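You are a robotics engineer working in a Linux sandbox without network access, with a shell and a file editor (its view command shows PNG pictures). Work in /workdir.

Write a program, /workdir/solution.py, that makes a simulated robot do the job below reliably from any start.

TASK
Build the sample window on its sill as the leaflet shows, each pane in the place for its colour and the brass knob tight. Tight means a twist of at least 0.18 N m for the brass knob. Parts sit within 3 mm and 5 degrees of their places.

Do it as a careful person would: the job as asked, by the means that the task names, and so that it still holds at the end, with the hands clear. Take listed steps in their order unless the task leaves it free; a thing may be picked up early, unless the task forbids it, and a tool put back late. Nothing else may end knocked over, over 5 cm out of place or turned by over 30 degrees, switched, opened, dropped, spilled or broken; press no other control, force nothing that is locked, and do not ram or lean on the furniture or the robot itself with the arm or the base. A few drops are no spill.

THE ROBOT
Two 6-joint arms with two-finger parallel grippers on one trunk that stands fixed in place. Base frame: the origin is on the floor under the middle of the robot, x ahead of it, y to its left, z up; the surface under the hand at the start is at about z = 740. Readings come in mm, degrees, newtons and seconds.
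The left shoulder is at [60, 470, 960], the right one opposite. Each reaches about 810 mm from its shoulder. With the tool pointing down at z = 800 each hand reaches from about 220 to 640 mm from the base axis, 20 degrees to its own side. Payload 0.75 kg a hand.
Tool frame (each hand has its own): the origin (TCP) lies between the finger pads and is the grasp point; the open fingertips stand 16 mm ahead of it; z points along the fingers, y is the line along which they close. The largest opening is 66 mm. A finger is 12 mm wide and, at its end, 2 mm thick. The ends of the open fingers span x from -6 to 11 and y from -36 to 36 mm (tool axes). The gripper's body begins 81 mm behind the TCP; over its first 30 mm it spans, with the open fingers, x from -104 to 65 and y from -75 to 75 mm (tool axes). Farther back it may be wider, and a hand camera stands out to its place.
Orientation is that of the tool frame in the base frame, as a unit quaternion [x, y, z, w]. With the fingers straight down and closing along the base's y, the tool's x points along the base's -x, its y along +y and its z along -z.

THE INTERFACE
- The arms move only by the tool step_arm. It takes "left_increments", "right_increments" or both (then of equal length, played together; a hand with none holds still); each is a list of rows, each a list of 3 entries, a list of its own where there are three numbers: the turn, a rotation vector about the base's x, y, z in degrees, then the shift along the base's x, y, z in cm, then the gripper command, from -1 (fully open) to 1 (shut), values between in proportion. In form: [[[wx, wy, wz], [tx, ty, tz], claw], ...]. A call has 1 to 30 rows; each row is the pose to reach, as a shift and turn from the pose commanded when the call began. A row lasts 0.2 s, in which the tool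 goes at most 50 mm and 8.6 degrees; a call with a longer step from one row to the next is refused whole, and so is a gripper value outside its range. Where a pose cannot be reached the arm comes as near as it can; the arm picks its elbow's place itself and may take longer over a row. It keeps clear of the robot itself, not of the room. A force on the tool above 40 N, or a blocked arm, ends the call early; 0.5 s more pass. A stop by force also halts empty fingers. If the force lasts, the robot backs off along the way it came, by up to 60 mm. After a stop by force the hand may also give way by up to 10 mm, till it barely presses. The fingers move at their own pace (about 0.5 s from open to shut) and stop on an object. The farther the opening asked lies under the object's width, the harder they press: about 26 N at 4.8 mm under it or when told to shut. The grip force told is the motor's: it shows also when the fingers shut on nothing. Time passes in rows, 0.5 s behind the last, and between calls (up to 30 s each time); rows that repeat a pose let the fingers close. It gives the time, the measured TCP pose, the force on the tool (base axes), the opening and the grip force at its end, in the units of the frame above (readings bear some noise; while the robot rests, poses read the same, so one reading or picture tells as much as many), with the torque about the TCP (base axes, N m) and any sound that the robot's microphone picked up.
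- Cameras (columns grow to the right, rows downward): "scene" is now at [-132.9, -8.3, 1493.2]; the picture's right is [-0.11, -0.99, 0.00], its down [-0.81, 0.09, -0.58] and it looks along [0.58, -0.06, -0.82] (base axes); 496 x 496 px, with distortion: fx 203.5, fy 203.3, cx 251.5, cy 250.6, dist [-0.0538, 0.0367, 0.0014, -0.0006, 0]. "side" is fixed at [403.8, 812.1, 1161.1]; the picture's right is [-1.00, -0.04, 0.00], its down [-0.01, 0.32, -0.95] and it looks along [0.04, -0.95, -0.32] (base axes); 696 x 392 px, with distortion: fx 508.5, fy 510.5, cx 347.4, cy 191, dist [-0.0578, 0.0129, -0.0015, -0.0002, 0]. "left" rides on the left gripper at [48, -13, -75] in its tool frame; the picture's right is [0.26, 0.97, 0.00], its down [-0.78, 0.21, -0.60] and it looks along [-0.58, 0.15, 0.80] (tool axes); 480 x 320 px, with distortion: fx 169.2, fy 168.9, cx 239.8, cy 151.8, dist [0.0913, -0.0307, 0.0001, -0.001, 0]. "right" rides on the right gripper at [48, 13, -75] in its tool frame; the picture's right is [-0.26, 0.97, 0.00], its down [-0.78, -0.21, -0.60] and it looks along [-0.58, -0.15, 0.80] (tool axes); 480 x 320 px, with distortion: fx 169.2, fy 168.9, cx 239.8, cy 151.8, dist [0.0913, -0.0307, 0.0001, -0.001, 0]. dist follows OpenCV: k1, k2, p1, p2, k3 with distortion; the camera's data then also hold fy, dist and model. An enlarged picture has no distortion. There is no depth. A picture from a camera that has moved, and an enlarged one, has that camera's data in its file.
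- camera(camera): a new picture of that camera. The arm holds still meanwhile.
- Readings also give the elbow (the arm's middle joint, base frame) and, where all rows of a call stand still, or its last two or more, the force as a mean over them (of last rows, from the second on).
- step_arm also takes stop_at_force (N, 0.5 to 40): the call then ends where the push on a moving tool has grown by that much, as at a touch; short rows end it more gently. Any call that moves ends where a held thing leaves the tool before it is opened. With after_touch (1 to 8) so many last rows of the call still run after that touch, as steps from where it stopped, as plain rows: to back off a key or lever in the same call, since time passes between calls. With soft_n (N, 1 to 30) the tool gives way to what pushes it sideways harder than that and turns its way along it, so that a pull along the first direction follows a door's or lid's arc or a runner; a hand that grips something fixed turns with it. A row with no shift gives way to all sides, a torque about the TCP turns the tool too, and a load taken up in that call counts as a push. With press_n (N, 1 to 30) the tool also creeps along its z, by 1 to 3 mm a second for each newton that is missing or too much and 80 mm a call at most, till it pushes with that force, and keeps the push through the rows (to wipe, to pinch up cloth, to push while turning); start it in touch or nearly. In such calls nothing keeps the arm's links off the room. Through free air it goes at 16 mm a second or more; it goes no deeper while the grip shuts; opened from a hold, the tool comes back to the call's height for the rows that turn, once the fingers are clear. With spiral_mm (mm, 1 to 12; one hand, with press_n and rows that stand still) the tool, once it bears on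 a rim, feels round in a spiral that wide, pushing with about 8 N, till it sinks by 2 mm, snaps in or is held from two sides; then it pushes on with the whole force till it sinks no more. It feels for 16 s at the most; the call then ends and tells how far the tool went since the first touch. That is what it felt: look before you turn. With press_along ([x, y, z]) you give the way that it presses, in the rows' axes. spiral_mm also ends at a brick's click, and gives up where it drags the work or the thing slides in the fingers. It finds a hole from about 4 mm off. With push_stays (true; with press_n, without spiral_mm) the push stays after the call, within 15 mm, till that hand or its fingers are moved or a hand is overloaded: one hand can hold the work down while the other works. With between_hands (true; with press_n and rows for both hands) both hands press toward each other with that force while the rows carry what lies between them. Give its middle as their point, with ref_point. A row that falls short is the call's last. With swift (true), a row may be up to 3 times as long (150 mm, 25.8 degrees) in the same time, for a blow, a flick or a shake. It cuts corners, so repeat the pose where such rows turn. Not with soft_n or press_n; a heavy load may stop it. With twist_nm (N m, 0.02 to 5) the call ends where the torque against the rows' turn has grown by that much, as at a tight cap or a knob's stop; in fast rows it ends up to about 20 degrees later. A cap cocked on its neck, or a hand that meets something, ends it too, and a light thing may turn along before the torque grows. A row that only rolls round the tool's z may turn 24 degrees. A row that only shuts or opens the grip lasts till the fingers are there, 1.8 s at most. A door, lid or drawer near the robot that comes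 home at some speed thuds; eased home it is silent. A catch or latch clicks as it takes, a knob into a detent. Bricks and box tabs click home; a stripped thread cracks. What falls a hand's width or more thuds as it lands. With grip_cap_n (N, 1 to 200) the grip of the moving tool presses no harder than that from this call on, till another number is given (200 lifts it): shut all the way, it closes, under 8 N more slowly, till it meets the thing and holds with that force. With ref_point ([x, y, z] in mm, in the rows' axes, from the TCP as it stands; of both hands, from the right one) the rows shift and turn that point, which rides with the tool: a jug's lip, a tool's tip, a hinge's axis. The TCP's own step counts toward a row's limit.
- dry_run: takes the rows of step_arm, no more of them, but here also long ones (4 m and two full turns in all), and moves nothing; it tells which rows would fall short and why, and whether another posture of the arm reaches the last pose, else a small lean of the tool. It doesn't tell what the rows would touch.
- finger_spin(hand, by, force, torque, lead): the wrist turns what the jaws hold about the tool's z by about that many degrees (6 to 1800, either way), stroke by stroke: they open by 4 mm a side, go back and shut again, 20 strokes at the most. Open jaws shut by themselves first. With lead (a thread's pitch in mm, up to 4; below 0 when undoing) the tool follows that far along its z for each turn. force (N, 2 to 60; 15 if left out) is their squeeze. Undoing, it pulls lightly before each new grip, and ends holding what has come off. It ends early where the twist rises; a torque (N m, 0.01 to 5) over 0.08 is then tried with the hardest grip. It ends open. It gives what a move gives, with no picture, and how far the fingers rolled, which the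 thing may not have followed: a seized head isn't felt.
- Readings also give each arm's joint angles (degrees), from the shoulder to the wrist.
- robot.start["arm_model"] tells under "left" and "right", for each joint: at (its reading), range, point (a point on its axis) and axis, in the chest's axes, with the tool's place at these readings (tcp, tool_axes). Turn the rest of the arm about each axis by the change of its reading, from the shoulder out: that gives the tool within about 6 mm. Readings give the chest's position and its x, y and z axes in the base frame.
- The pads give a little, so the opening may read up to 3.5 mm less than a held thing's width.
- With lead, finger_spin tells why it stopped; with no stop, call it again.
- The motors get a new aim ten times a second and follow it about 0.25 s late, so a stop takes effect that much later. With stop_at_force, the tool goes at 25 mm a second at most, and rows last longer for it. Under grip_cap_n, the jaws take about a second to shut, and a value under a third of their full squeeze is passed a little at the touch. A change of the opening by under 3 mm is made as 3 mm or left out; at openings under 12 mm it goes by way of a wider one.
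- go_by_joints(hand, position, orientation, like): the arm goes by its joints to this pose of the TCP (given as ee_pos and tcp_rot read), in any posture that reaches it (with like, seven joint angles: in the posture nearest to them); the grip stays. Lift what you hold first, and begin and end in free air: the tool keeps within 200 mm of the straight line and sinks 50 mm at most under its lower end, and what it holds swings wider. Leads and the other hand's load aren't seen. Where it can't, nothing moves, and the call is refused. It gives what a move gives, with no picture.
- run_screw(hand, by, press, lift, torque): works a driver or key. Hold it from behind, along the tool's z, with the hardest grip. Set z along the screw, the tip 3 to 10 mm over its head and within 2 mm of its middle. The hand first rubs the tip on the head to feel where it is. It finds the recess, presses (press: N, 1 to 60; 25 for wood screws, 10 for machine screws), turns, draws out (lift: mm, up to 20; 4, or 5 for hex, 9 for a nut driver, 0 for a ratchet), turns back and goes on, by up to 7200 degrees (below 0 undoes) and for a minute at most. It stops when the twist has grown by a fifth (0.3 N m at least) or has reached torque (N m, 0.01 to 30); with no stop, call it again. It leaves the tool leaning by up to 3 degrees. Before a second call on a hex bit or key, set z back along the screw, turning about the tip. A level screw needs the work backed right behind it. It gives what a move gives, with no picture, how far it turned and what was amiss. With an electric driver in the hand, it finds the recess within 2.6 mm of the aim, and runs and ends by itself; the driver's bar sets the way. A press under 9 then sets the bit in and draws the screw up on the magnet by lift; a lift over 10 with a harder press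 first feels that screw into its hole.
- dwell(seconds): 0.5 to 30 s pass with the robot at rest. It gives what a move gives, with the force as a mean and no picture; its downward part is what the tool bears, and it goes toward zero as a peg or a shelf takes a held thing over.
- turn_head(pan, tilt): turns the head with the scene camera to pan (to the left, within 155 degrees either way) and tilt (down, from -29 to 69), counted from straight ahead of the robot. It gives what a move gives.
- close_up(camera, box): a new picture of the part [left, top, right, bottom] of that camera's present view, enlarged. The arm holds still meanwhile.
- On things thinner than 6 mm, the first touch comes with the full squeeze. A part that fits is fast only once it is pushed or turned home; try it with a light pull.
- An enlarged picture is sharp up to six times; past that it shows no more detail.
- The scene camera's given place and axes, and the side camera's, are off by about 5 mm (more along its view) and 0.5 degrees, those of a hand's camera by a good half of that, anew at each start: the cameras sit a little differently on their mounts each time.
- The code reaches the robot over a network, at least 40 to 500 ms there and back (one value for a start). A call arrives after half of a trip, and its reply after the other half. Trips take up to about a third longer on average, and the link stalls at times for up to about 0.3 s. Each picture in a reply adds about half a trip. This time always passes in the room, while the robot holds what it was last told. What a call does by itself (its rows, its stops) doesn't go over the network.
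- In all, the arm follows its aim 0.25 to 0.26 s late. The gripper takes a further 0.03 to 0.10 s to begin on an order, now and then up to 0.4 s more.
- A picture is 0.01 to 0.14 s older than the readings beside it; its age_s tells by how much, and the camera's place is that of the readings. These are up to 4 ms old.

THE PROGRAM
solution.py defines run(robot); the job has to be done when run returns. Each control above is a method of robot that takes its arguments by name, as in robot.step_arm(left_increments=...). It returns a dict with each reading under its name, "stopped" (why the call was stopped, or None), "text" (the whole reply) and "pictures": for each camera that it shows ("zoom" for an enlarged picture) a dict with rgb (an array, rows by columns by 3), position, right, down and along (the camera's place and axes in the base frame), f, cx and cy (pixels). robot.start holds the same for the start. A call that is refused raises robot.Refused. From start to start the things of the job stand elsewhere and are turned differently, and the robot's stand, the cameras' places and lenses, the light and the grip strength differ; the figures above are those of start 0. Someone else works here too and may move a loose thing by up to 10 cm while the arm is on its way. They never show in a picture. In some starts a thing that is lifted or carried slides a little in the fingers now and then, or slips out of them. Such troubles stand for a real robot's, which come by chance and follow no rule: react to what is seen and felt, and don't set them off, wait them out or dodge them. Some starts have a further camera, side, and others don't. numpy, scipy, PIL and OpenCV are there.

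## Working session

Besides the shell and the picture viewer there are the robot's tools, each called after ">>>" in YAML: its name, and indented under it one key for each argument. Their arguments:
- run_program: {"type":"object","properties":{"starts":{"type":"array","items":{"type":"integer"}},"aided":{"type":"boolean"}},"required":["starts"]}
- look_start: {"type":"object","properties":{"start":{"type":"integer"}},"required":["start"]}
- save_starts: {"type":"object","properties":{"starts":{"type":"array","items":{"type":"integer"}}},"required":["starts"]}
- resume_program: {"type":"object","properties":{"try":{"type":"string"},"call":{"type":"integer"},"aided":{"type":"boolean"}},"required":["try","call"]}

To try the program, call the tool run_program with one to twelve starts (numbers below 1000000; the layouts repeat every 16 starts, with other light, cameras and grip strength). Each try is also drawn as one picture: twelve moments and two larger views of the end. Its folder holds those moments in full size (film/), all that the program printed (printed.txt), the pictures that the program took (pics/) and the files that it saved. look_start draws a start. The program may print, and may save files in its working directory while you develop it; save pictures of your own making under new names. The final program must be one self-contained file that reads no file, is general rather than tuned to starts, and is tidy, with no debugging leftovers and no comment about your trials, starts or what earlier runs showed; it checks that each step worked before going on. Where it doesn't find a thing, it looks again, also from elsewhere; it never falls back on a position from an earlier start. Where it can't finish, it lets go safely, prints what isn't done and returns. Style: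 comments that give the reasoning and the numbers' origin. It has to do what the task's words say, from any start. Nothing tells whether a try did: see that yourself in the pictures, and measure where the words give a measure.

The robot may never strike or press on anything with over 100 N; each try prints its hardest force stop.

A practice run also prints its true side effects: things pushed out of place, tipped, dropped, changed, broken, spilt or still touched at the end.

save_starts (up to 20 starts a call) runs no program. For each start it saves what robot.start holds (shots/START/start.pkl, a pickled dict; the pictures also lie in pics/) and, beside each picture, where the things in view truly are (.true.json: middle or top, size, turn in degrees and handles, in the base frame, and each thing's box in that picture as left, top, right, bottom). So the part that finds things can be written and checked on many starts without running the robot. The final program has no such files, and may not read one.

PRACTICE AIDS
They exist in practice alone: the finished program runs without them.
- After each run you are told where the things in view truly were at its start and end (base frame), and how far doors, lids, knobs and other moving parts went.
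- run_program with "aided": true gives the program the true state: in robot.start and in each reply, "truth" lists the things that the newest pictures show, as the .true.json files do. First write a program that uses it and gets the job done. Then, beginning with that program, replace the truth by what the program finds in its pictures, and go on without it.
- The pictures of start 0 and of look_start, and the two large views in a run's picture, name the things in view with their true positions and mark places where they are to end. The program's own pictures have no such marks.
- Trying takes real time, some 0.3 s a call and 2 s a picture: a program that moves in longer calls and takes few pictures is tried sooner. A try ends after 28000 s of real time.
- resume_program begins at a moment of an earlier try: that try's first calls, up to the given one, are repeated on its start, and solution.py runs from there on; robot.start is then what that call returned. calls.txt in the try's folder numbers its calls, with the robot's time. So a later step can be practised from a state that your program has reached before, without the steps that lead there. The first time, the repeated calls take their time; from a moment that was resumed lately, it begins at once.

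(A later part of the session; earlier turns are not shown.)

```bash
cd /workdir; cat src/a_base.py src/b_shapes.py src/c_edges.py
```

```text
"""Builds the sample window: posts, lower panes, bars, upper panes, head rail, knob.

The parts fit within about half a millimetre, but the arms are soft and lie degrees away from
their readings. So one filter estimates the errors of arms and cameras together with the pose of
every part, from the parts' edges in close-ups, and each move is aimed through that estimate.
Lengths are mm and angles radians unless a name or comment says degrees.
"""
import contextlib
import itertools

import cv2
import numpy as np
from scipy import ndimage
from scipy.spatial import ConvexHull
from scipy.spatial.transform import Rotation

# ---------------------------------------------------------------- rigid motions

DEG = np.pi / 180


def norm(v, axis=None):
    return np.linalg.norm(v, axis=axis)


def unit(v):
    return np.asarray(v, float) / norm(v)


def frame(place=(0, 0, 0), axes=None):
    pose = np.eye(4)
    pose[:3, 3] = place
    if axes is not None:
        pose[:3, :3] = axes
    return pose


def turn(axis, angle):
    pose = np.eye(4)
    i, j = {'x': (1, 2), 'y': (2, 0), 'z': (0, 1)}[axis]
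    pose[i, i] = pose[j, j] = np.cos(angle)
    pose[j, i] = np.sin(angle)
    pose[i, j] = -pose[j, i]
    return pose


def inv(pose):
    return frame(-pose[:3, :3].T @ pose[:3, 3], pose[:3, :3].T)


def apply(pose, points):
    return np.asarray(points, float) @ pose[:3, :3].T + pose[:3, 3]


def raised(pose, height):
    return frame((0, 0, height)) @ pose


def backed(pose, distance):
    return pose @ frame((0, 0, -distance))


def nudge(step):
    """The pose for a shift and a rotation vector."""
    return frame(step[:3], cv2.Rodrigues(np.array(step[3:], float))[0])


def gap(a, b):
    """Shift and rotation vector from pose a to pose b, in a's axes."""
    d = inv(a) @ b
    return np.r_[d[:3, 3], Rotation.from_matrix(d[:3, :3]).as_rotvec()]


def adjoint(pose):
    """Maps a small motion in the pose's own axes to the same motion about the base origin."""
    out = np.zeros((6, 6))
    out[:3, :3] = out[3:, 3:] = pose[:3, :3]
    out[:3, 3:] = np.cross(pose[:3, 3], pose[:3, :3].T).T
    return out


def spread(shift, degrees):
    """Six standard deviations from a shift and an angle, each one number or three."""
    return np.r_[np.ones(3) * shift, np.ones(3) * degrees * DEG]


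# ---------------------------------------------------------------- the arms' kinematics

# Link lengths and ranges are those of robot.start["arm_model"], whose third joint is fixed. The
# elbow's and the wrist's ranges end here 7 or 8 degrees before they are straight.
SIDES = {'left': 1, 'right': -1}
OTHER = {'left': 'right', 'right': 'left'}
UPPER_ARM, FOREARM, HAND = (59.55, 0, 300), 300, 199.74
LOWEST = np.radians([-175, -104, 18, -175, 8, -175])
HIGHEST = np.radians([175, 70, 178, 175, 126, 175])
JOINT_AXES = 'zyyzyz'
JOINT_STEPS = [frame(p) for p in ((0, 0, 0), (0, 0, 0), UPPER_ARM, (0, 0, FOREARM), (0, 0, 0), (0, 0, 0))]
TOOL_STEP = frame((0, 0, HAND))


def shoulder(hand):
    return np.array([60, 470 * SIDES[hand], 960.])


def chain(hand, q):
    """The frames behind each of the six joints, then the tool's."""
    pose, frames = frame(shoulder(hand)), []
    for step, axis, angle in zip(JOINT_STEPS, JOINT_AXES, q):
        pose = pose @ step @ turn(axis, angle)
        frames.append(pose)
    return frames + [pose @ TOOL_STEP]


def forward(hand, q):
    return chain(hand, q)[-1]


def inverse(hand, pose):
    """Joint angles (elbow up, wrist not flipped) for a tool pose or many; NaN where too far."""
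    x, y, z = (pose[..., :3, 3] - HAND * pose[..., :3, 2] - shoulder(hand)).T
    upper, skew = norm(UPPER_ARM), np.arctan2(UPPER_ARM[0], UPPER_ARM[2])
    cosine = (x * x + y * y + z * z - upper ** 2 - FOREARM ** 2) / (2 * upper * FOREARM)
    bend, waist = np.arccos(np.where(np.abs(cosine) <= 1, cosine, np.nan)), np.arctan2(y, x)
    slope = np.arctan2(np.hypot(x, y), z) + bend - np.arctan2(FOREARM * np.sin(bend), upper + FOREARM * cosine)
    # The tool's axes along the base's, then along the forearm's, which slopes that far from upright.
    x, y, z = pose[..., 0, :3].T, pose[..., 1, :3].T, pose[..., 2, :3].T
    x, y = np.cos(waist) * x + np.sin(waist) * y, np.cos(waist) * y - np.sin(waist) * x
    x, z = np.cos(slope) * x - np.sin(slope) * z, np.sin(slope) * x + np.cos(slope) * z
    return np.array([waist, slope - bend - skew, bend + skew, np.arctan2(y[2], x[2]),
                     np.arccos(np.clip(z[2], -1, 1)), np.arctan2(z[1], -z[0])]).T


def joint_room(q):
    """Angle left to the nearest end of a range, the stretched elbow or the straight wrist."""
    return np.nan_to_num(np.minimum(q - LOWEST, HIGHEST - q).min(-1), nan=-1)


def pointing(place, heading, tilt):
    """A tool pose that leans by tilt from straight down toward the heading."""
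    return frame(place) @ turn('z', heading) @ turn('y', np.pi - tilt)


# ---------------------------------------------------------------- shapes

TABLE = 740
# Rough colours under even light; only the steps between neighbouring colours are compared.
COLOURS = {'table': (105, 103, 105), 'wood': (160, 110, 68), 'white': (215, 207, 203),
           'dark': (42, 42, 45), 'hole': (70, 45, 28), 'brass': (190, 150, 60),
           'robot': (45, 43, 43), 'finger': (40, 38, 38), 'unknown': (120, 115, 105),
           'bronze': (120, 65, 40), 'green': (50, 140, 70), 'frosted': (205, 200, 205),
           'blue': (50, 85, 180), 'red': (180, 48, 50)}
OPACITY = {'bronze': .5, 'green': .5, 'frosted': .75, 'blue': .55}


class Solid:
    """A convex piece of one material, with its face planes and edges."""

    def __init__(self, corners, stuff):
        self.corners, self.stuff = np.array(corners, float), stuff
        hull = ConvexHull(self.corners)
        _, first = np.unique(np.round(hull.equations, 4) + 0., axis=0, return_index=True)
        self.planes = hull.equations[np.sort(first)]
        on = (np.abs(self.corners @ self.planes[:, :3].T + self.planes[:, 3]) < 1e-3).astype(int)
        self.edges = np.argwhere(np.triu(on @ on.T >= 2, 1))
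        low, high = self.corners.min(0), self.corners.max(0)
        self.middle, self.half = (low + high) / 2, (high - low) / 2


def box(xs, ys, zs, stuff):
    return Solid(list(itertools.product(xs, ys, zs)), stuff)


def loft(sections, stuff):
    """A solid through rectangles, each given as (x range, y range, z)."""
    return Solid([(x, y, z) for xs, ys, z in sections for x in xs for y in ys], stuff)


def lathe(x, profile, stuff, sides=16):
    """A round solid about the vertical through x, from (radius, z) pairs."""
    mean = 2 / (1 + np.cos(np.pi / sides))
    return Solid([(x + mean * r * np.cos(a), mean * r * np.sin(a), z)
                  for r, z in profile for a in np.arange(sides) * 2 * np.pi / sides], stuff)


def pm(size, middle=0):
    return middle - size, middle + size


# The parts' sizes were measured in close-ups. In every part x runs along the window's width,
# y through it and z up; a post's origin is its shoulder, the sill's and the blocks' their top.
PITCH, POST, TENON, GROOVE = 124, 147, 22, 3.15
DOWEL, STUD = 14, 30


def post(core, top):
    return [box(pm(13), (GROOVE, 12), (0, POST), 'white'), box(pm(13), (-12, -GROOVE), (0, POST), 'white'),
            box(core, pm(GROOVE), (0, POST), 'white'), top,
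            loft([(pm(6), pm(7.5), 0), (pm(6), pm(7.5), 2 - TENON), (pm(4), pm(5.5), -TENON)], 'wood')]


SHAPES = {
    'sill': [box(pm(170), pm(50), (-30, -27), 'dark'), box(pm(165), pm(45), (-27, 0), 'wood'),
             box(pm(PITCH), pm(GROOVE), (-1, .02), 'hole')]
    + [box(pm(6.5, x), pm(8), (-1, .02), 'hole') for x in (-PITCH, 0, PITCH)],
    'post block': [box(pm(40), pm(105), (-28, 0), 'wood')],
    'pane block': [box(pm(65), pm(100), (-20, 0), 'wood')]
    + [box(pm(58), pm(3, y), (-1, .02), 'hole') for y in (-75, -25, 25, 75)],
    'stile': post((-13, 6), lathe(0, [(4, POST), (4, POST + DOWEL - 2.7), (2.3, POST + DOWEL)], 'wood')),
    'mullion': post(pm(6), lathe(0, [(3, POST), (3, POST + STUD)], 'brass')),
    'bar': [box(pm(48.3), (3, 10), pm(8), 'white'), box(pm(48.3), (-10, -3), pm(8), 'white'),
            box(pm(48.3), pm(3), pm(4.5), 'white'),
            box((48.3, 55.5), pm(2.5), pm(4.5), 'wood'), box((-55.5, -48.3), pm(2.5), pm(4.5), 'wood')],
    'rail': [box(pm(145), pm(14), pm(9), 'white')]
    + [lathe(x, [(r, 8), (r, 9.02)], 'hole', 8) for x, r in ((-PITCH, 4.45), (0, 3.6), (PITCH, 4.45))],
    'knob': [lathe(0, [(10, 0), (10, 7.5)], 'brass'), lathe(0, [(13.7, 7.5), (13.7, 21.6), (10.8, 23.5)], 'brass')],
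    'level': [box(pm(225), pm(11), (0, 52), 'red')],
    'leaflet': [loft([(pm(210), pm(96), 0), (pm(210), (73, 77), 245)], 'white')],
}
for tint in OPACITY:
    SHAPES[tint] = [loft([(pm(53), pm(2.5), -36), (pm(55.5), pm(2.5), -33.5),
                          (pm(55.5), pm(2.5), 33.5), (pm(53), pm(2.5), 36)], tint)]
TABLE_TOP = box((165, 1000), pm(750), (700, TABLE), 'table')
DECK = box((-300, 157), pm(700), (700, 883), 'robot')

# The gripper in its tool frame, measured in pictures of it; a finger's y counts from its pad.
FINGER_TIP = [((-4.2, 5.85), (-.3, 1.1), 16), ((-18.5, 14), (3.6, 19.4), -25)]
FINGER_ROOT = [((-20, 15), (3.6, 20), -25), ((-28, 26), (4, 26), -36), ((-26, 22), (5, 27), -48),
               ((-20, 20), (7, 27), -72)]
FINGER_BOXES = [((-6, 7), (0, 3.5), (11, 16)), ((-8.5, 8.5), (0, 6.5), (4, 11)), ((-12, 10.5), (0, 11), (-6, 4)),
                ((-16, 13), (2, 16), (-16, -6)), ((-20, 16), (3, 20), (-26, -16)), ((-24, 20), (4, 23), (-30, -26)),
                ((-27, 24), (4, 25), (-34, -30)), ((-28, 26), (4, 27), (-48, -34)), ((-21, 21), (6, 27), (-72, -48))]
HAND_BODY = [box((-35, 28), pm(76), (-95, -69), 'robot'), box((-40, 25), pm(26), (-135, -95), 'robot'),
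             box(pm(35), pm(35), (-225, -135), 'robot'), box((-112, -35), pm(26), (-137, -87), 'robot')]
LENS_BOX = {hand: box((25, 68), pm(16, -15 * side), (-98, -70), 'robot') for hand, side in SIDES.items()}
ARM_LINKS = {1: box((-30, 80), pm(32), (0, 320), 'robot'), 2: box(pm(32), pm(32), (-30, FOREARM), 'robot')}
FINGER_SOLIDS = [loft(FINGER_TIP, 'finger'), loft(FINGER_ROOT, 'robot')]
FINGER_BLOCKS = [box(*b, 'robot') for b in FINGER_BOXES]


def fingers(tool, opening, solids):
    """(pose, solid) of both fingers; the second is the mirror image of the first."""
    pad = frame((0, opening / 2, 0))
    return [(pose, s) for pose in (tool @ pad, tool @ np.diag([1., -1, 1, 1]) @ pad) for s in solids]


class Boxes:
    """Oriented boxes, for clearance tests."""

    def __init__(self, middle, axes, half):
        self.middle, self.axes, self.half = middle, axes, half

    @classmethod
    def of(cls, pieces):
        pieces = [(pose, s) for pose, s in pieces if s.stuff != 'hole']
        return cls(np.array([apply(pose, s.middle) for pose, s in pieces]).reshape(-1, 3),
                   np.array([pose[:3, :3] for pose, _ in pieces]).reshape(-1, 3, 3),
                   np.array([s.half for _, s in pieces]).reshape(-1, 3))

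    def at(self, pose):
        return Boxes(apply(pose, self.middle), pose[:3, :3] @ self.axes, self.half)

    def __add__(self, other):
        return Boxes(*(np.concatenate([getattr(self, k), getattr(other, k)]) for k in ('middle', 'axes', 'half')))

    def clearance(self, other, enough=40):
        """A lower bound of the distance (separating axes), negative if they overlap."""
        offset = other.middle[None] - self.middle[:, None]
        outside = np.abs(np.einsum('abi,bij->abj', offset, other.axes)) - other.half
        i, j = np.nonzero(norm(np.maximum(outside, 0), 2) - norm(self.half, 1)[:, None] < enough)
        if not len(i):
            return enough
        a, b = self.axes[i].transpose(0, 2, 1), other.axes[j].transpose(0, 2, 1)
        u, v = a[:, :, None], b[:, None]
        across = (u[..., [1, 2, 0]] * v[..., [2, 0, 1]] - u[..., [2, 0, 1]] * v[..., [1, 2, 0]]).reshape(-1, 9, 3)
        ways = np.concatenate([a, b, across / np.maximum(norm(across, 2), 1e-3)[..., None]], 1)
        apart = (np.abs(ways @ offset[i, j][..., None]) - np.abs(ways @ self.axes[i]) @ self.half[i][..., None]
                 - np.abs(ways @ other.axes[j]) @ other.half[j][..., None])
        return min(enough, apart.max(1).min())


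# ---------------------------------------------------------------- edges in pictures

def camera_pose(picture):
    axes = np.array([picture['right'], picture['down'], picture['along']]).T
    return frame(picture['position'], Rotation.from_matrix(axes).as_matrix())


def project(picture, camera, points):
    seen = apply(inv(camera), points)
    return seen[..., :2] / np.maximum(seen[..., 2:], 1e-3) * picture['f'] + [picture['cx'], picture['cy']]


def rays(picture, camera, pixels):
    flat = (pixels - [picture['cx'], picture['cy']]) / picture['f']
    ways = np.c_[flat, np.ones(len(flat))] @ camera[:3, :3].T
    return ways / norm(ways, 1)[:, None]


def cast(scene, eye, ways):
    """Traces rays through (name, pose, solid) pieces.

    Gives depth, piece and normal of the first hit, the colour seen, and the first opaque piece.
    """
    count = len(ways)
    depth, piece, normal = np.full((2, count), np.inf), np.full((2, count), -1), np.zeros((2, count, 3))
    for k, (_, pose, solid) in enumerate(scene):
        centre = apply(pose, solid.middle) - eye
        near = np.flatnonzero(centre @ centre - (ways @ centre) ** 2 < solid.half @ solid.half)
        if not len(near):
            continue
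        faces = solid.planes[:, :3] @ pose[:3, :3].T
        slant = ways[near] @ faces.T
        slant[np.abs(slant) < 1e-12] = 1e-12
        along = -(solid.planes[:, 3] + faces @ (eye - pose[:3, 3])) / slant
        entries = np.where(slant < 0, along, -np.inf)
        entry, layer = entries.max(1), int(solid.stuff in OPACITY)
        hit = (entry < np.where(slant > 0, along, np.inf).min(1)) & (entry > 0) & (entry < depth[layer, near])
        i = near[hit]
        depth[layer, i], piece[layer, i], normal[layer, i] = entry[hit], k, faces[entries.argmax(1)[hit]]
    glass = depth[1] < depth[0]
    colours = np.array([COLOURS[s.stuff] for _, _, s in scene] + [COLOURS['unknown']], float)
    cover = (np.array([OPACITY.get(s.stuff, 1) for _, _, s in scene] + [0])[piece[1]] * glass)[:, None]
    colour = colours[piece[0]] * (.74 + .26 * normal[0, :, 2:]) * (1 - cover) + .85 * cover * colours[piece[1]]
    first = glass.astype(int), np.arange(count)
    return depth[first], piece[first], normal[first], colour, piece[0]


def edge_points(picture, camera, scene, names, spacing=7):
    """Points on the named things' edges, spacing pixels apart: place, direction, piece, edge."""
    size, found = np.array(picture['rgb'].shape[1::-1]), [np.zeros((0, 8))]
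    for k, (name, pose, solid) in enumerate(scene):
        if name not in names:
            continue
        corners = apply(pose, solid.corners)
        depth, pixels = apply(inv(camera), corners)[:, 2], project(picture, camera, corners)
        if depth.max() < 10 or depth.min() > 10 and ((pixels.max(0) < 0) | (pixels.min(0) > size)).any():
            continue
        for e, (a, b) in enumerate(solid.edges):
            length = norm(pixels[a] - pixels[b])
            if length < 2.5:
                continue
            n = int(np.clip(length / spacing, 1, 300))
            t = (np.arange(n) + .5) / n
            if min(depth[a], depth[b]) > 10:
                t = t * depth[a] / (t * depth[a] + (1 - t) * depth[b])
            line = corners[b] - corners[a]
            found.append(np.c_[corners[a] + t[:, None] * line, np.tile([*unit(line), k, e], (n, 1))])
    found = np.vstack(found)
    pixels = project(picture, camera, found[:, :3])
    ahead = apply(inv(camera), found[:, :3])[:, 2] > 15
    return found[ahead & (pixels > 5).all(1) & (pixels < size - 6).all(1)]


def visible_edges(picture, camera, scene, names):
    """Those edge points that should show, with their pixel, normal and expected colour step."""
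    found = edge_points(picture, camera, scene, names)
    points, own, eye = found[:, :3], found[:, 6].astype(int), camera[:3, 3]
    pixels = project(picture, camera, points)
    along = project(picture, camera, points + .1 * found[:, 3:6]) - pixels
    across = along[:, ::-1] * [1, -1] / (norm(along, 1)[:, None] + 1e-12)
    # Four rays across each point tell what lies on both sides, and whether that is wide enough.
    probes = np.vstack([pixels + k * across for k in (-2.5, -.3, .3, 2.5)])
    depth, piece, normal, colour, behind = (a.reshape(4, len(points), *a.shape[1:])
                                            for a in cast(scene, eye, rays(picture, camera, probes)))
    distance = norm(points - eye, 1)
    close = .5 + 6 * distance / picture['f']
    labels = {}
    surface = np.array([labels.setdefault((n, s.stuff), len(labels)) for n, _, s in scene] + [-1])[piece]
    stuffs = np.array([s.stuff for _, _, s in scene] + ['unknown'])
    facing = (normal[:-1] * normal[1:]).sum(2)
    same = surface[1] == surface[2]
    jump = np.abs(np.minimum(depth[1], 1e5) - np.minimum(depth[2], 1e5)) > 2 * close
    shows = (((piece[1:3] == own) & (np.abs(depth[1:3] - distance) < close)).any(0)
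             & (depth[1:3].min(0) > distance - close) & (surface[0] == surface[1]) & (surface[2] == surface[3])
             & (~same | ((facing[1] < .75) | jump) & (facing[0] > .9) & (facing[2] > .9) & (stuffs[own] != 'finger'))
             & ~(stuffs[piece] == 'robot').any(0))
    edges = dict(point=points, pixel=pixels, across=across, piece=own, line=own * 1000 + found[:, 7],
                 step=np.log(colour[3] / colour[0]), vague=(stuffs[behind] == 'unknown').any(0))
    return {k: v[shows] for k, v in edges.items()}


# Log colour as brightness, red against blue, and green against both.
OPPONENTS = np.array([[1, 1, 1], [1.5, 0, -1.5], [-1, 2, -1]]).T / 3


def edge_matches(picture, edges, doubt, keep=5):
    """The likeliest picture edges across each point (doubt: pixels): offsets and weights."""
    reach = int(np.clip(3 * doubt.max() + 2, 5, 70))
    steps = np.arange(-reach - 3, reach + 4.)
    line = edges['pixel'][:, None] + steps[:, None] * edges['across'][:, None]
    along, image, profile = edges['across'][:, None, ::-1] * [1, -1], picture['rgb'].astype(np.float32), 0
    for k in range(-2, 3):
        at = (line + k * along).astype(np.float32)
        profile += cv2.remap(image, at[..., 0], at[..., 1], cv2.INTER_LINEAR, borderMode=cv2.BORDER_REPLICATE) / 5
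    slope = norm(profile[:, 3:-1] - profile[:, 1:-3], 2)
    before, here, after = slope[:, :-2], slope[:, 1:-1], slope[:, 2:]
    offset = steps[3:-3] + .5 * (before - after) / np.minimum(before - 2 * here + after, -1e-6)
    log = np.log(profile + 6)
    step = (log[:, 5:-1] + log[:, 6:] - log[:, 1:-5] - log[:, :-6]) / 2 @ OPPONENTS
    expected = (edges['step'] @ OPPONENTS)[:, None]
    # Shading changes brightness much more than hue; an unknown background leaves both open.
    width = ([.25, .06, .04] + [.25, .35, .35] * np.abs(expected) + edges['vague'][:, None, None] * [.6, .4, .3])
    contrast = norm(step * [1, 2, 2], 2)
    weight = ((here > before) & (here >= after)) * np.exp(-.5 * (((step - expected) / width) ** 2).sum(2))
    weight *= contrast ** 2 / (contrast ** 2 + .08 ** 2) * here ** 2 / (here ** 2 + 8 ** 2)
    best = np.argsort(-weight * np.exp(-.5 * (steps[3:-3] / (2 * doubt[:, None] + 3)) ** 2), 1)[:, :keep]
    return np.take_along_axis(offset, best, 1), np.take_along_axis(weight, best, 1)


def edge_slopes(picture, camera, edges):
    """How far each point moves across its edge (pixels) per small motion about the base origin."""
    seen, across = apply(inv(camera), edges['point']), edges['across']
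    push = np.c_[across, -(across * seen[:, :2]).sum(1) / seen[:, 2]] * picture['f'] / seen[:, 2:] @ camera[:3, :3].T
    return np.c_[push, np.cross(edges['point'], push)]


class EdgeFit:
    """Robust fit of a state with unit prior to edge points that each have several matches."""
    STRAY = .03  # weight of the guess that none of a point's matches is its edge

    def __init__(self, slopes, offsets, weights, share, noise, prior):
        self.slopes, self.offsets, self.weights = slopes, offsets, weights
        self.share, self.noise, self.prior = share, noise, prior

    def likeness(self, moved, width, rows=slice(None)):
        return self.weights[rows] * np.exp(-.5 * ((moved[..., None] - self.offsets[rows]) / width[:, None]) ** 2)

    def merit(self, moved, width, rows=slice(None)):
        return (self.share[rows] * np.log1p(self.likeness(moved, width, rows).sum(-1) / self.STRAY)).sum(-1)

    def value(self, state):
        return self.merit(self.slopes @ state, 1.5 * self.noise) - .5 * norm(state - self.prior) ** 2

    def settle(self, state, blurs):
        """Reweighted least squares from coarse to fine: state, information, matched share."""
        for blur in blurs:
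            width = np.hypot(self.noise, blur)
            trust = self.likeness(self.slopes @ state, width)
            trust /= trust.sum(1, keepdims=True) + self.STRAY
            gain = self.share / width ** 2
            information = np.eye(len(state)) + (self.slopes.T * gain * trust.sum(1)) @ self.slopes
            state = np.linalg.solve(information, self.prior + self.slopes.T @ (gain * (trust * self.offsets).sum(1)))
        return state, information, trust.sum(1)

    def solve(self, groups, rng):
        """Settles from where it stands, then from random starts within each group of directions."""
        best = self.settle(np.zeros(len(self.prior)), (2, 1.4, 1, .5, 0, 0))
        for ways in groups:
            slopes = self.slopes @ ways
            doubt = norm(slopes, 1)
            rows = rng.permutation(np.flatnonzero(doubt > 1.5))[:250]
            if len(rows) < 5:
                continue
            start, tries = best[0], rng.normal(size=(1200, ways.shape[1])) * rng.uniform(.3, 1.5, (1200, 1))
            merits = self.merit(self.slopes[rows] @ start + tries @ slopes[rows].T,
                                np.hypot(self.noise, .25 * doubt)[rows], rows) - .5 * (tries ** 2).sum(1)
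            for k in np.argsort(-merits)[:5]:
                found = self.settle(start + ways @ tries[k], [b * doubt for b in (.25, .18, .12, .07, .04, .02, 0, 0)])
                if self.value(found[0]) > self.value(best[0]):
                    best = found
        return best
```

```bash
cd /workdir; cat src/d_world.py
```

```text
# ---------------------------------------------------------------- the estimate of robot and parts

# Errors of one arm and their size before any picture: its joints' zeros (the wrist's make up most
# of the stated 2 to 6 degrees), their give under gravity, their play (which changes with each
# move), the seat of its fingers and that of its camera.
ARM_ERRORS = {'zero': np.radians([1, .6, .6, 2, 2, 2.5]), 'flex': np.full(6, .4 * DEG), 'play': np.full(6, .07 * DEG),
              'tool': spread(.8, .3), 'mount': spread(2.2, .3)}
PADS = np.array([3, 0, -1.5, 0, -.3 * DEG, 0])  # "the tool" here is the TCP moved to the pads' middle line
PARTS = {'sill': 'sill', 'post block': 'post block', 'pane block': 'pane block', 'mullion': 'mullion',
         'near stile': 'stile', 'far stile': 'stile', 'first bar': 'bar', 'second bar': 'bar',
         'rail': 'rail', 'knob': 'knob', 'leaflet': 'leaflet', 'level': 'level', **{tint: tint for tint in OPACITY}}
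STILES, BARS, OBSTACLES = ('far stile', 'near stile'), ('first bar', 'second bar'), {'leaflet', 'level'}


class World:
    """A Kalman filter over the robot's errors and the parts' poses.

    A part's pose is kept relative to its carrier: the table (None), a hand or another part.
    """

    def __init__(self):
        sizes = {'scene': spread(4, .5)}
        sizes.update({(hand, k): v for hand in SIDES for k, v in ARM_ERRORS.items()})
        self.errors = {key: np.zeros(6) for key in sizes}
        self.errors.update({(hand, 'tool'): PADS.copy() for hand in SIDES})
        sizes.update({name: spread(1, 1) for name in PARTS})
        self.slot = {key: slice(6 * i, 6 * i + 6) for i, key in enumerate(sizes)}
        self.cov = np.diag(np.concatenate(list(sizes.values())) ** 2)
        self.carrier, self.relative, self.free_spots = {}, {}, []
        self.joints, self.opening, self.mount, self.scene_camera = {}, {}, {}, None
        self.table = box((330, 680), pm(480), (TABLE - 20, TABLE), 'table')  # within reach; measured later
        self.rng = np.random.default_rng(0)

    def snapshot(self):
        return {key: getattr(self, key).copy() for key in ('errors', 'cov', 'carrier', 'relative')}

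    def restore(self, snapshot):
        vars(self).update({key: value.copy() for key, value in snapshot.items()})

    def bent_chain(self, hand, q):
        """The arm's true frames at these readings, the joints' motions and gravity's levers."""
        frames = chain(hand, q)
        axes = np.array([f[:3, 'xyz'.index(a)] for f, a in zip(frames, JOINT_AXES)])
        pivots = np.array([f[:3, 3] for f in frames[:6]])
        levers = np.cross(axes, backed(frames[6], HAND / 2)[:3, 3] - pivots)[:, 2] / 500
        e = {k: self.errors[hand, k] for k in ARM_ERRORS}
        *frames, tcp = chain(hand, q + e['zero'] + e['play'] + e['flex'] * levers)
        return frames + [tcp @ nudge(e['tool'])], np.c_[np.cross(pivots, axes), axes].T, levers

    def locate(self, name, joints=None):
        """Pose of a hand or part, and its motion about the base origin per change of the state."""
        if name is None:
            return np.eye(4), np.zeros((6, len(self.cov)))
        if name in SIDES:
            frames, motions, levers = self.bent_chain(name, (joints or self.joints)[name])
            slopes = np.zeros((6, len(self.cov)))
            slopes[:, self.slot[name, 'tool']] = adjoint(frames[6])
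            slopes[:, self.slot[name, 'zero']] = slopes[:, self.slot[name, 'play']] = motions
            slopes[:, self.slot[name, 'flex']] = motions * levers
            return frames[6], slopes
        pose, slopes = self.locate(self.carrier[name], joints)
        pose = pose @ self.relative[name]
        slopes[:, self.slot[name]] += adjoint(pose)
        return pose, slopes

    def camera(self, camera, joints=None):
        if camera == 'scene':
            key, (pose, slopes) = 'scene', self.locate(None)
            pose = self.scene_camera
        else:
            key, (pose, slopes) = (camera, 'mount'), self.locate(camera, joints)
            pose = pose @ inv(nudge(self.errors[camera, 'tool'])) @ self.mount[camera]
            slopes[:, self.slot[camera, 'tool']] = 0
        pose = pose @ nudge(self.errors[key])
        slopes[:, self.slot[key]] += adjoint(pose)
        return pose, slopes

    def pose(self, name):
        return self.locate(name)[0]

    def doubt(self, name, against):
        """Standard deviations of a part's pose relative to another, in its own axes."""
        pose, slopes = self.locate(name)
        slopes = adjoint(inv(pose)) @ (slopes - self.locate(against)[1])
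        return np.sqrt(np.diag(slopes @ self.cov @ slopes.T))

    def readings_for(self, hand, pose):
        """The joint readings at which the tool truly has this pose; NaN if it is too far."""
        q = inverse(hand, frame(10 * unit(shoulder(hand) - pose[:3, 3])) @ pose)  # a guess, surer in reach
        for _ in range(5):
            if np.isnan(q).any():
                break
            q = inverse(hand, pose @ inv(self.bent_chain(hand, q)[0][6]) @ forward(hand, q))
        return q

    def put(self, name, carrier, relative, sizes):
        """Starts a part's estimate afresh."""
        self.carrier[name], self.relative[name] = carrier, relative
        self.cov[self.slot[name]] = self.cov[:, self.slot[name]] = 0
        self.loosen(name, sizes)

    def load_of(self, carrier):
        return [name for name, its in self.carrier.items() if its == carrier]

    def forget(self, name):
        for part in self.load_of(name):
            self.forget(part)
        del self.carrier[name], self.relative[name]

    def loosen(self, name, sizes, about=np.eye(4)):
        """Adds doubt to a part's pose, about and along the axes of a frame in the part."""
        root = adjoint(about) * sizes
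        self.cov[self.slot[name], self.slot[name]] += root @ root.T

    def hand_to(self, name, carrier):
        """Changes a part's carrier and keeps what is known of its pose."""
        (pose, slopes), (base, base_slopes) = self.locate(name), self.locate(carrier)
        change = np.eye(len(self.cov))
        change[self.slot[name]] = adjoint(inv(pose)) @ (slopes - base_slopes)
        self.cov = change @ self.cov @ change.T
        self.carrier[name], self.relative[name] = carrier, inv(base) @ pose
        self.loosen(name, spread(.02, .01))

    def moved(self, hand, q):
        """Takes new joint readings; the farther the arm went, the less is known of its play."""
        if hand in self.joints:
            kept, slot = np.exp(-np.abs(q - self.joints[hand]).max() / (30 * DEG)), self.slot[hand, 'play']
            self.errors[hand, 'play'] *= kept
            self.cov[slot] *= kept
            self.cov[:, slot] *= kept
            self.cov[slot, slot] += np.diag(ARM_ERRORS['play'] ** 2 * (1 - kept ** 2))
        self.joints[hand] = q

    def held(self, hand):
        return next(iter(self.load_of(hand)), None)

    def pieces(self, names, joints=None):
        poses = {name: self.locate(name, joints)[0] for name in names}
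        return [(name, pose, s) for name, pose in poses.items() for s in SHAPES[PARTS[name]]]

    def scene(self, picture):
        """All that a picture may show, as (name, pose, solid)."""
        scene = [('table', np.eye(4), self.table), ('deck', np.eye(4), DECK)] + self.pieces(self.carrier, picture['joints'])
        for hand in SIDES:
            frames = self.bent_chain(hand, picture['joints'][hand])[0]
            own = hand == picture['camera']
            scene += [(hand if own and s.stuff == 'finger' else 'robot', pose, s)
                      for pose, s in fingers(frames[6], picture['opening'][hand], FINGER_SOLIDS)]
            if not own:
                scene += [('robot', frames[6], s) for s in HAND_BODY + [LENS_BOX[hand]]]
                scene += [('robot', frames[k], s) for k, s in ARM_LINKS.items()]
        return scene

    def measure(self, picture, names, root):
        """One picture's edge points as rows of the fit; root spans the present doubt."""
        camera, camera_slopes = self.camera(picture['camera'], picture['joints'])
        scene = self.scene(picture)
        edges = visible_edges(picture, camera, scene, names)
        if not len(edges['point']):
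            return None
        owners, push = np.array([name for name, _, _ in scene])[edges['piece']], edge_slopes(picture, camera, edges)
        slopes = -push @ camera_slopes
        for name in set(owners):
            slopes[owners == name] += push[owners == name] @ self.locate(name, picture['joints'])[1]
        # Points of one line share its error; the shapes themselves are good to some 0.15 mm.
        _, line, count = np.unique(edges['line'], return_inverse=True, return_counts=True)
        noise = np.hypot(.6, np.where(owners == picture['camera'], .6, .15) * norm(push[:, :3], 1))
        return (slopes, *edge_matches(picture, edges, norm(slopes @ root, 1)), count[line] ** -.5, noise, owners)

    def absorb(self, pictures, names=None):
        """Fits the state to the pictures. Gives, per part and its load, the edge points and the share matched."""
        names = set(self.carrier) - OBSTACLES | set(SIDES) if names is None else set(names)
        root = np.linalg.cholesky(self.cov)
        unroot, total, doubt = np.linalg.inv(root), np.zeros(len(root)), root
        groups = [np.linalg.qr((self.camera(c)[1] @ root).T)[0] for c in sorted({p['camera'] for p in pictures})]
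        groups += [np.linalg.qr(unroot[:, self.slot[name]])[0] for name in self.carrier if name in names]
        for attempt in range(6):
            rows = [r for r in (self.measure(p, names, doubt) for p in pictures) if r]
            if not rows:
                return {}
            slopes, offsets, weights, share, noise, owners = (np.concatenate(c) for c in zip(*rows))
            fit = EdgeFit(slopes @ root, offsets, weights, share, noise, -total)
            step, information, matched = fit.solve(groups if attempt == 0 else [], self.rng)
            total += step
            change = root @ step
            for key in self.errors:
                self.errors[key] = self.errors[key] + change[self.slot[key]]
            for name in self.relative:
                self.relative[name] = self.relative[name] @ nudge(change[self.slot[name]])
            doubt = root @ np.linalg.cholesky(np.linalg.inv(information))
            if np.percentile(np.abs(fit.slopes @ step), 98) < 1.5:
                break
        self.cov = doubt @ doubt.T
        members = {name: np.isin(owners, [name, *self.load_of(name)]) for name in names}
        return {name: (its.sum(), matched[its].mean()) for name, its in members.items() if its.any()}
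```

```bash
cd /workdir; cat src/e_rig.py
```

```text
# ---------------------------------------------------------------- moving and looking

# Each joint stops this far short of its aim (dry friction), and gravity holds it this far off;
# both were read from slow sweeps. The sag is learnt further from every free move.
FRICTION = np.radians([.17, 1.25, .38, .22, .3, .1])
SAG = np.radians([0, -1.4, -.4, 0, 0, 0])
# Every row that moves lands off by chance, by this much (standard deviation of repeated moves).
SCATTER = spread(.4, .1)
FULL_OPENING = 66


class Setback(Exception):
    """A step did not work out; the job looks again and takes it anew."""


def between(a, b, share):
    """The pose that share of the way from a to b."""
    return a @ nudge(gap(a, b) * share)


class Rig:
    """The robot's controls, in terms of true poses."""

    def __init__(self, robot):
        self.robot, self.world = robot, World()
        self.aim, self.sag = {}, {hand: SAG.copy() for hand in SIDES}
        self.claw, self.bite = dict.fromkeys(SIDES, -1.), dict.fromkeys(SIDES, 0)
        self.lenses = robot.start['pictures']
        self.read(robot.start)
        for hand in SIDES:
            self.aim[hand] = self.world.joints[hand]
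            self.world.mount[hand] = inv(forward(hand, self.aim[hand])) @ camera_pose(self.lenses[hand])
        self.world.scene_camera = camera_pose(self.lenses['scene'])

    def read(self, reply):
        self.reply = reply
        for hand in SIDES:
            axes = Rotation.from_quat(reply[hand + '_tcp_rot']).as_matrix()
            self.take_pose(hand, frame(reply[hand + '_ee_pos'], axes))
            self.world.opening[hand] = reply[hand + '_grip_width']

    def take_pose(self, hand, pose):
        q = inverse(hand, pose)
        if not np.isnan(q).any():
            self.world.moved(hand, q)

    def play(self, hand, aims):
        """Sends joint aims as rows. False if the robot cut them short."""
        steps = [self.aim[hand]]
        for aim in aims:
            step = gap(forward(hand, steps[-1]), forward(hand, aim))
            count = int(max(norm(step[:3]) / 45, norm(step[3:]) / (7.5 * DEG))) + 1
            steps += list(np.linspace(steps[-1], aim, count + 1)[1:])
        for first in range(1, len(steps), 30):
            start, rows = forward(hand, self.aim[hand]), []
            for aim in steps[first:first + 30]:
                pose = forward(hand, aim)
                swing = Rotation.from_matrix(pose[:3, :3] @ start[:3, :3].T).as_rotvec(degrees=True)
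                rows.append([swing.tolist(), ((pose - start)[:3, 3] / 10).tolist(), self.claw[hand]])
            self.read(self.robot.step_arm(**{hand + '_increments': rows}))
            self.aim[hand] = aim
            cut = self.reply['stopped'] or any(s in self.reply['text'] for s in ('now the measured', 'out of reach'))
            if cut:
                # Rows count from the commanded pose, which a cut leaves unknown; so it is set anew.
                self.aim[hand] = self.world.joints[hand] + self.sag[hand]
                with contextlib.suppress(self.robot.Refused):
                    self.jump(hand, forward(hand, self.aim[hand]))
            for side in SIDES:
                name = self.world.held(side)
                if name and self.claw[side] == 1 and self.world.opening[side] < self.bite[side] - 2.5:
                    self.world.forget(name)
                    raise Setback(f'the {name} slipped out of the {side} hand')
            if cut:
                return False
        return True

    def leads(self, hand, path):
        """The aims for a path of joint readings, each ahead by its friction, and that friction's sign."""
        aims, last, drive = [], self.world.joints[hand], np.zeros(6)
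        for q in path:
            drive = np.clip(drive + (q - last) / (.08 * DEG), -1, 1)
            aims.append(q + self.sag[hand] + FRICTION * drive)
            last = q
        return aims, drive

    def glide(self, hand, path, free=True):
        """Follows joint readings and ends with no joint strained. free: nothing is touched on the way."""
        aims, drive = self.leads(hand, path)
        done = self.play(hand, aims + aims[-1:] * 2 + [path[-1] + self.sag[hand]])
        if done and free:
            self.sag[hand] += .5 * (np.abs(drive) > .9) * np.clip(path[-1] - self.world.joints[hand], -DEG, DEG)
        return done

    def travel(self, hand, corners):
        """Goes through joint readings at up to 30 mm and 6 degrees a row, easing in and out."""
        path = []
        for a, b in zip([self.world.joints[hand]] + corners, corners):
            poses = [forward(hand, q) for q in np.linspace(a, b, 9)]
            steps = np.array([gap(p, q) for p, q in zip(poses, poses[1:])])
            count = int(8 * max(norm(steps[:, :3], 1).max() / 30, norm(steps[:, 3:], 1).max() / (6 * DEG))) + 2
            t = np.arange(1, count + 1) / count
            path += list(a + (b - a) * (t - np.sin(2 * np.pi * t) / (4 * np.pi))[:, None])
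        if not self.glide(hand, path):
            raise Setback(f'the {hand} arm was stopped on its way')

    def slide(self, hand, target, step=8, free=True, start=None):
        """Moves the tool along a straight line to a true pose, step mm a row."""
        start = self.world.pose(hand) if start is None else start
        way = gap(start, target)
        count = int(max(norm(way[:3]) / step, norm(way[3:]) / (step * .4 * DEG))) + 1
        path = [self.world.readings_for(hand, between(start, target, k / count)) for k in range(1, count + 1)]
        if min(map(joint_room, path)) < -2 * DEG:
            raise Setback(f'the {hand} arm cannot reach there')
        return self.glide(hand, path, free)

    def reach(self, hand, target, points, tolerance, step=5):
        """Slides to a pose, and corrects until points of the tool are within tolerance of theirs."""
        for attempt in range(8):
            if not self.slide(hand, target, step):
                break
            miss = apply(self.world.pose(hand), points) - apply(target, points)
            if norm(miss * (1, 1, .6), 1).max() < tolerance * (1 + attempt / 8):
                return
        raise Setback(f'the {hand} hand does not get to its place')

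    def swoop(self, hand, target, trim, tips):
        """Rises, then comes down on a pose so that every joint slides in the last row.

        A row's scatter is a few tenths of a mm only if all joints follow it; with some of them
        stuck it grows to 2 mm. trim: what earlier swoops fell short by. Gives this one's share.
        """
        q, pose = self.world.readings_for(hand, target), target
        scatter = norm([self.world.readings_for(hand, pose @ nudge(d)) - q for d in np.diag(SCATTER)], 0)
        down = q - self.world.readings_for(hand, raised(pose, 1))
        way = np.where(down + scatter * (0, .1, .1, 0, 0, 0) > 0, 1, -1)
        for height in range(4, 20):
            stroke = way * np.maximum(4 * scatter, np.abs(down) * height)
            if (apply(forward(hand, q - stroke), tips) - apply(forward(hand, q), tips))[:, 2].min() > 3:
                break
        aim, slack = q + self.sag[hand] + FRICTION * way + trim, 2 * FRICTION * way
        top = aim - slack - 1.6 * stroke
        self.play(hand, [top, top, top + slack * (0, .5, 0, 0, 0, 0), top + slack * (.5, .9, .5, .5, .5, .5),
                         aim - stroke, aim, aim])
        self.feel(hand)
        return q - self.world.joints[hand]

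    def dip(self, hand, depth):
        """One row straight down from a swoop's end, whose joints have no slack left to take up."""
        q = self.world.joints[hand]
        aim = self.aim[hand] + self.world.readings_for(hand, raised(self.world.pose(hand), -depth)) - q
        self.play(hand, [aim, aim])

    def grip(self, hand, opening, rows=4):
        self.claw[hand], self.bite[hand] = float(np.clip(1 - 2 * opening / FULL_OPENING, -1, 1)), 0
        self.play(hand, [self.aim[hand]] * rows)
        self.bite[hand] = self.world.opening[hand]

    def twist(self, hand, point):
        """The torque (N m) on the tool about the upright through a point, from the last reply."""
        lever = (self.world.pose(hand)[:3, 3] - point) / 1000
        return self.reply[hand + '_moment'][2] + np.cross(lever, self.reply[hand + '_contact_force'])[2]

    def jump(self, hand, pose):
        """Goes by joints to a pose as read; after that the commanded pose is known exactly."""
        q, sign = inverse(hand, pose), -SIDES[hand]
        like = np.insert(np.degrees(q) * [sign, 1, 1, sign, 1, sign], 2, 0)
        self.read(self.robot.go_by_joints(hand=hand, position=pose[:3, 3].tolist(), like=like.tolist(),
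                                          orientation=Rotation.from_matrix(pose[:3, :3]).as_quat().tolist()))
        self.aim[hand] = q

    def pixels(self, camera, points):
        """Where points fall in the camera's own, distorted picture, and which of them it shows."""
        lens = self.lenses[camera]
        seen = apply(inv(self.world.camera(camera)[0]), points)
        flat = seen[:, :2] / np.maximum(seen[:, 2:], 1)
        r2 = np.minimum((flat ** 2).sum(1, keepdims=True), 2.5)
        k1, k2 = lens.get('dist', (0, 0))[:2]
        pixels = flat * (1 + k1 * r2 + k2 * r2 ** 2) * lens['f'] + [lens['cx'], lens['cy']]
        return pixels, (seen[:, 2] > 10) & (pixels > 0).all(1) & (pixels < lens['rgb'].shape[1::-1]).all(1)

    def shoot(self, camera, points=None, margin=0):
        """A close-up of some points and margin mm round them (None if out of view), or of all."""
        size = np.array(self.lenses[camera]['rgb'].shape[1::-1])
        low, high = np.zeros(2), size
        if points is not None:
            shifts = np.vstack([np.zeros(3), np.eye(3), -np.eye(3)]) * margin
            pixels, shown = self.pixels(camera, (np.reshape(points, (-1, 1, 3)) + shifts).reshape(-1, 3))
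            if not shown.any():
                return None
            low, high = pixels[shown].min(0), pixels[shown].max(0)
        span = size * np.clip(((high - low) / size).max(), 1 / 6, 1)  # sharp up to six times
        corner = np.clip((low + high - span) / 2, 0, size - span)
        reply = self.robot.close_up(camera=camera, box=np.round(np.r_[corner, corner + span]).astype(int).tolist())
        picture = dict(reply['pictures']['zoom'], camera=camera)
        if camera in SIDES:
            self.take_pose(camera, camera_pose(picture) @ inv(self.world.mount[camera]))
        return dict(picture, joints=dict(self.world.joints), opening=dict(self.world.opening))

    def feel(self, hand):
        """Reads the hand's pose from a picture, which gives it with less noise than a move does."""
        self.shoot(hand)

    def shots(self, *views):
        """Close-ups, each given as shoot's arguments."""
        return [picture for picture in (self.shoot(*view) for view in views) if picture]
```

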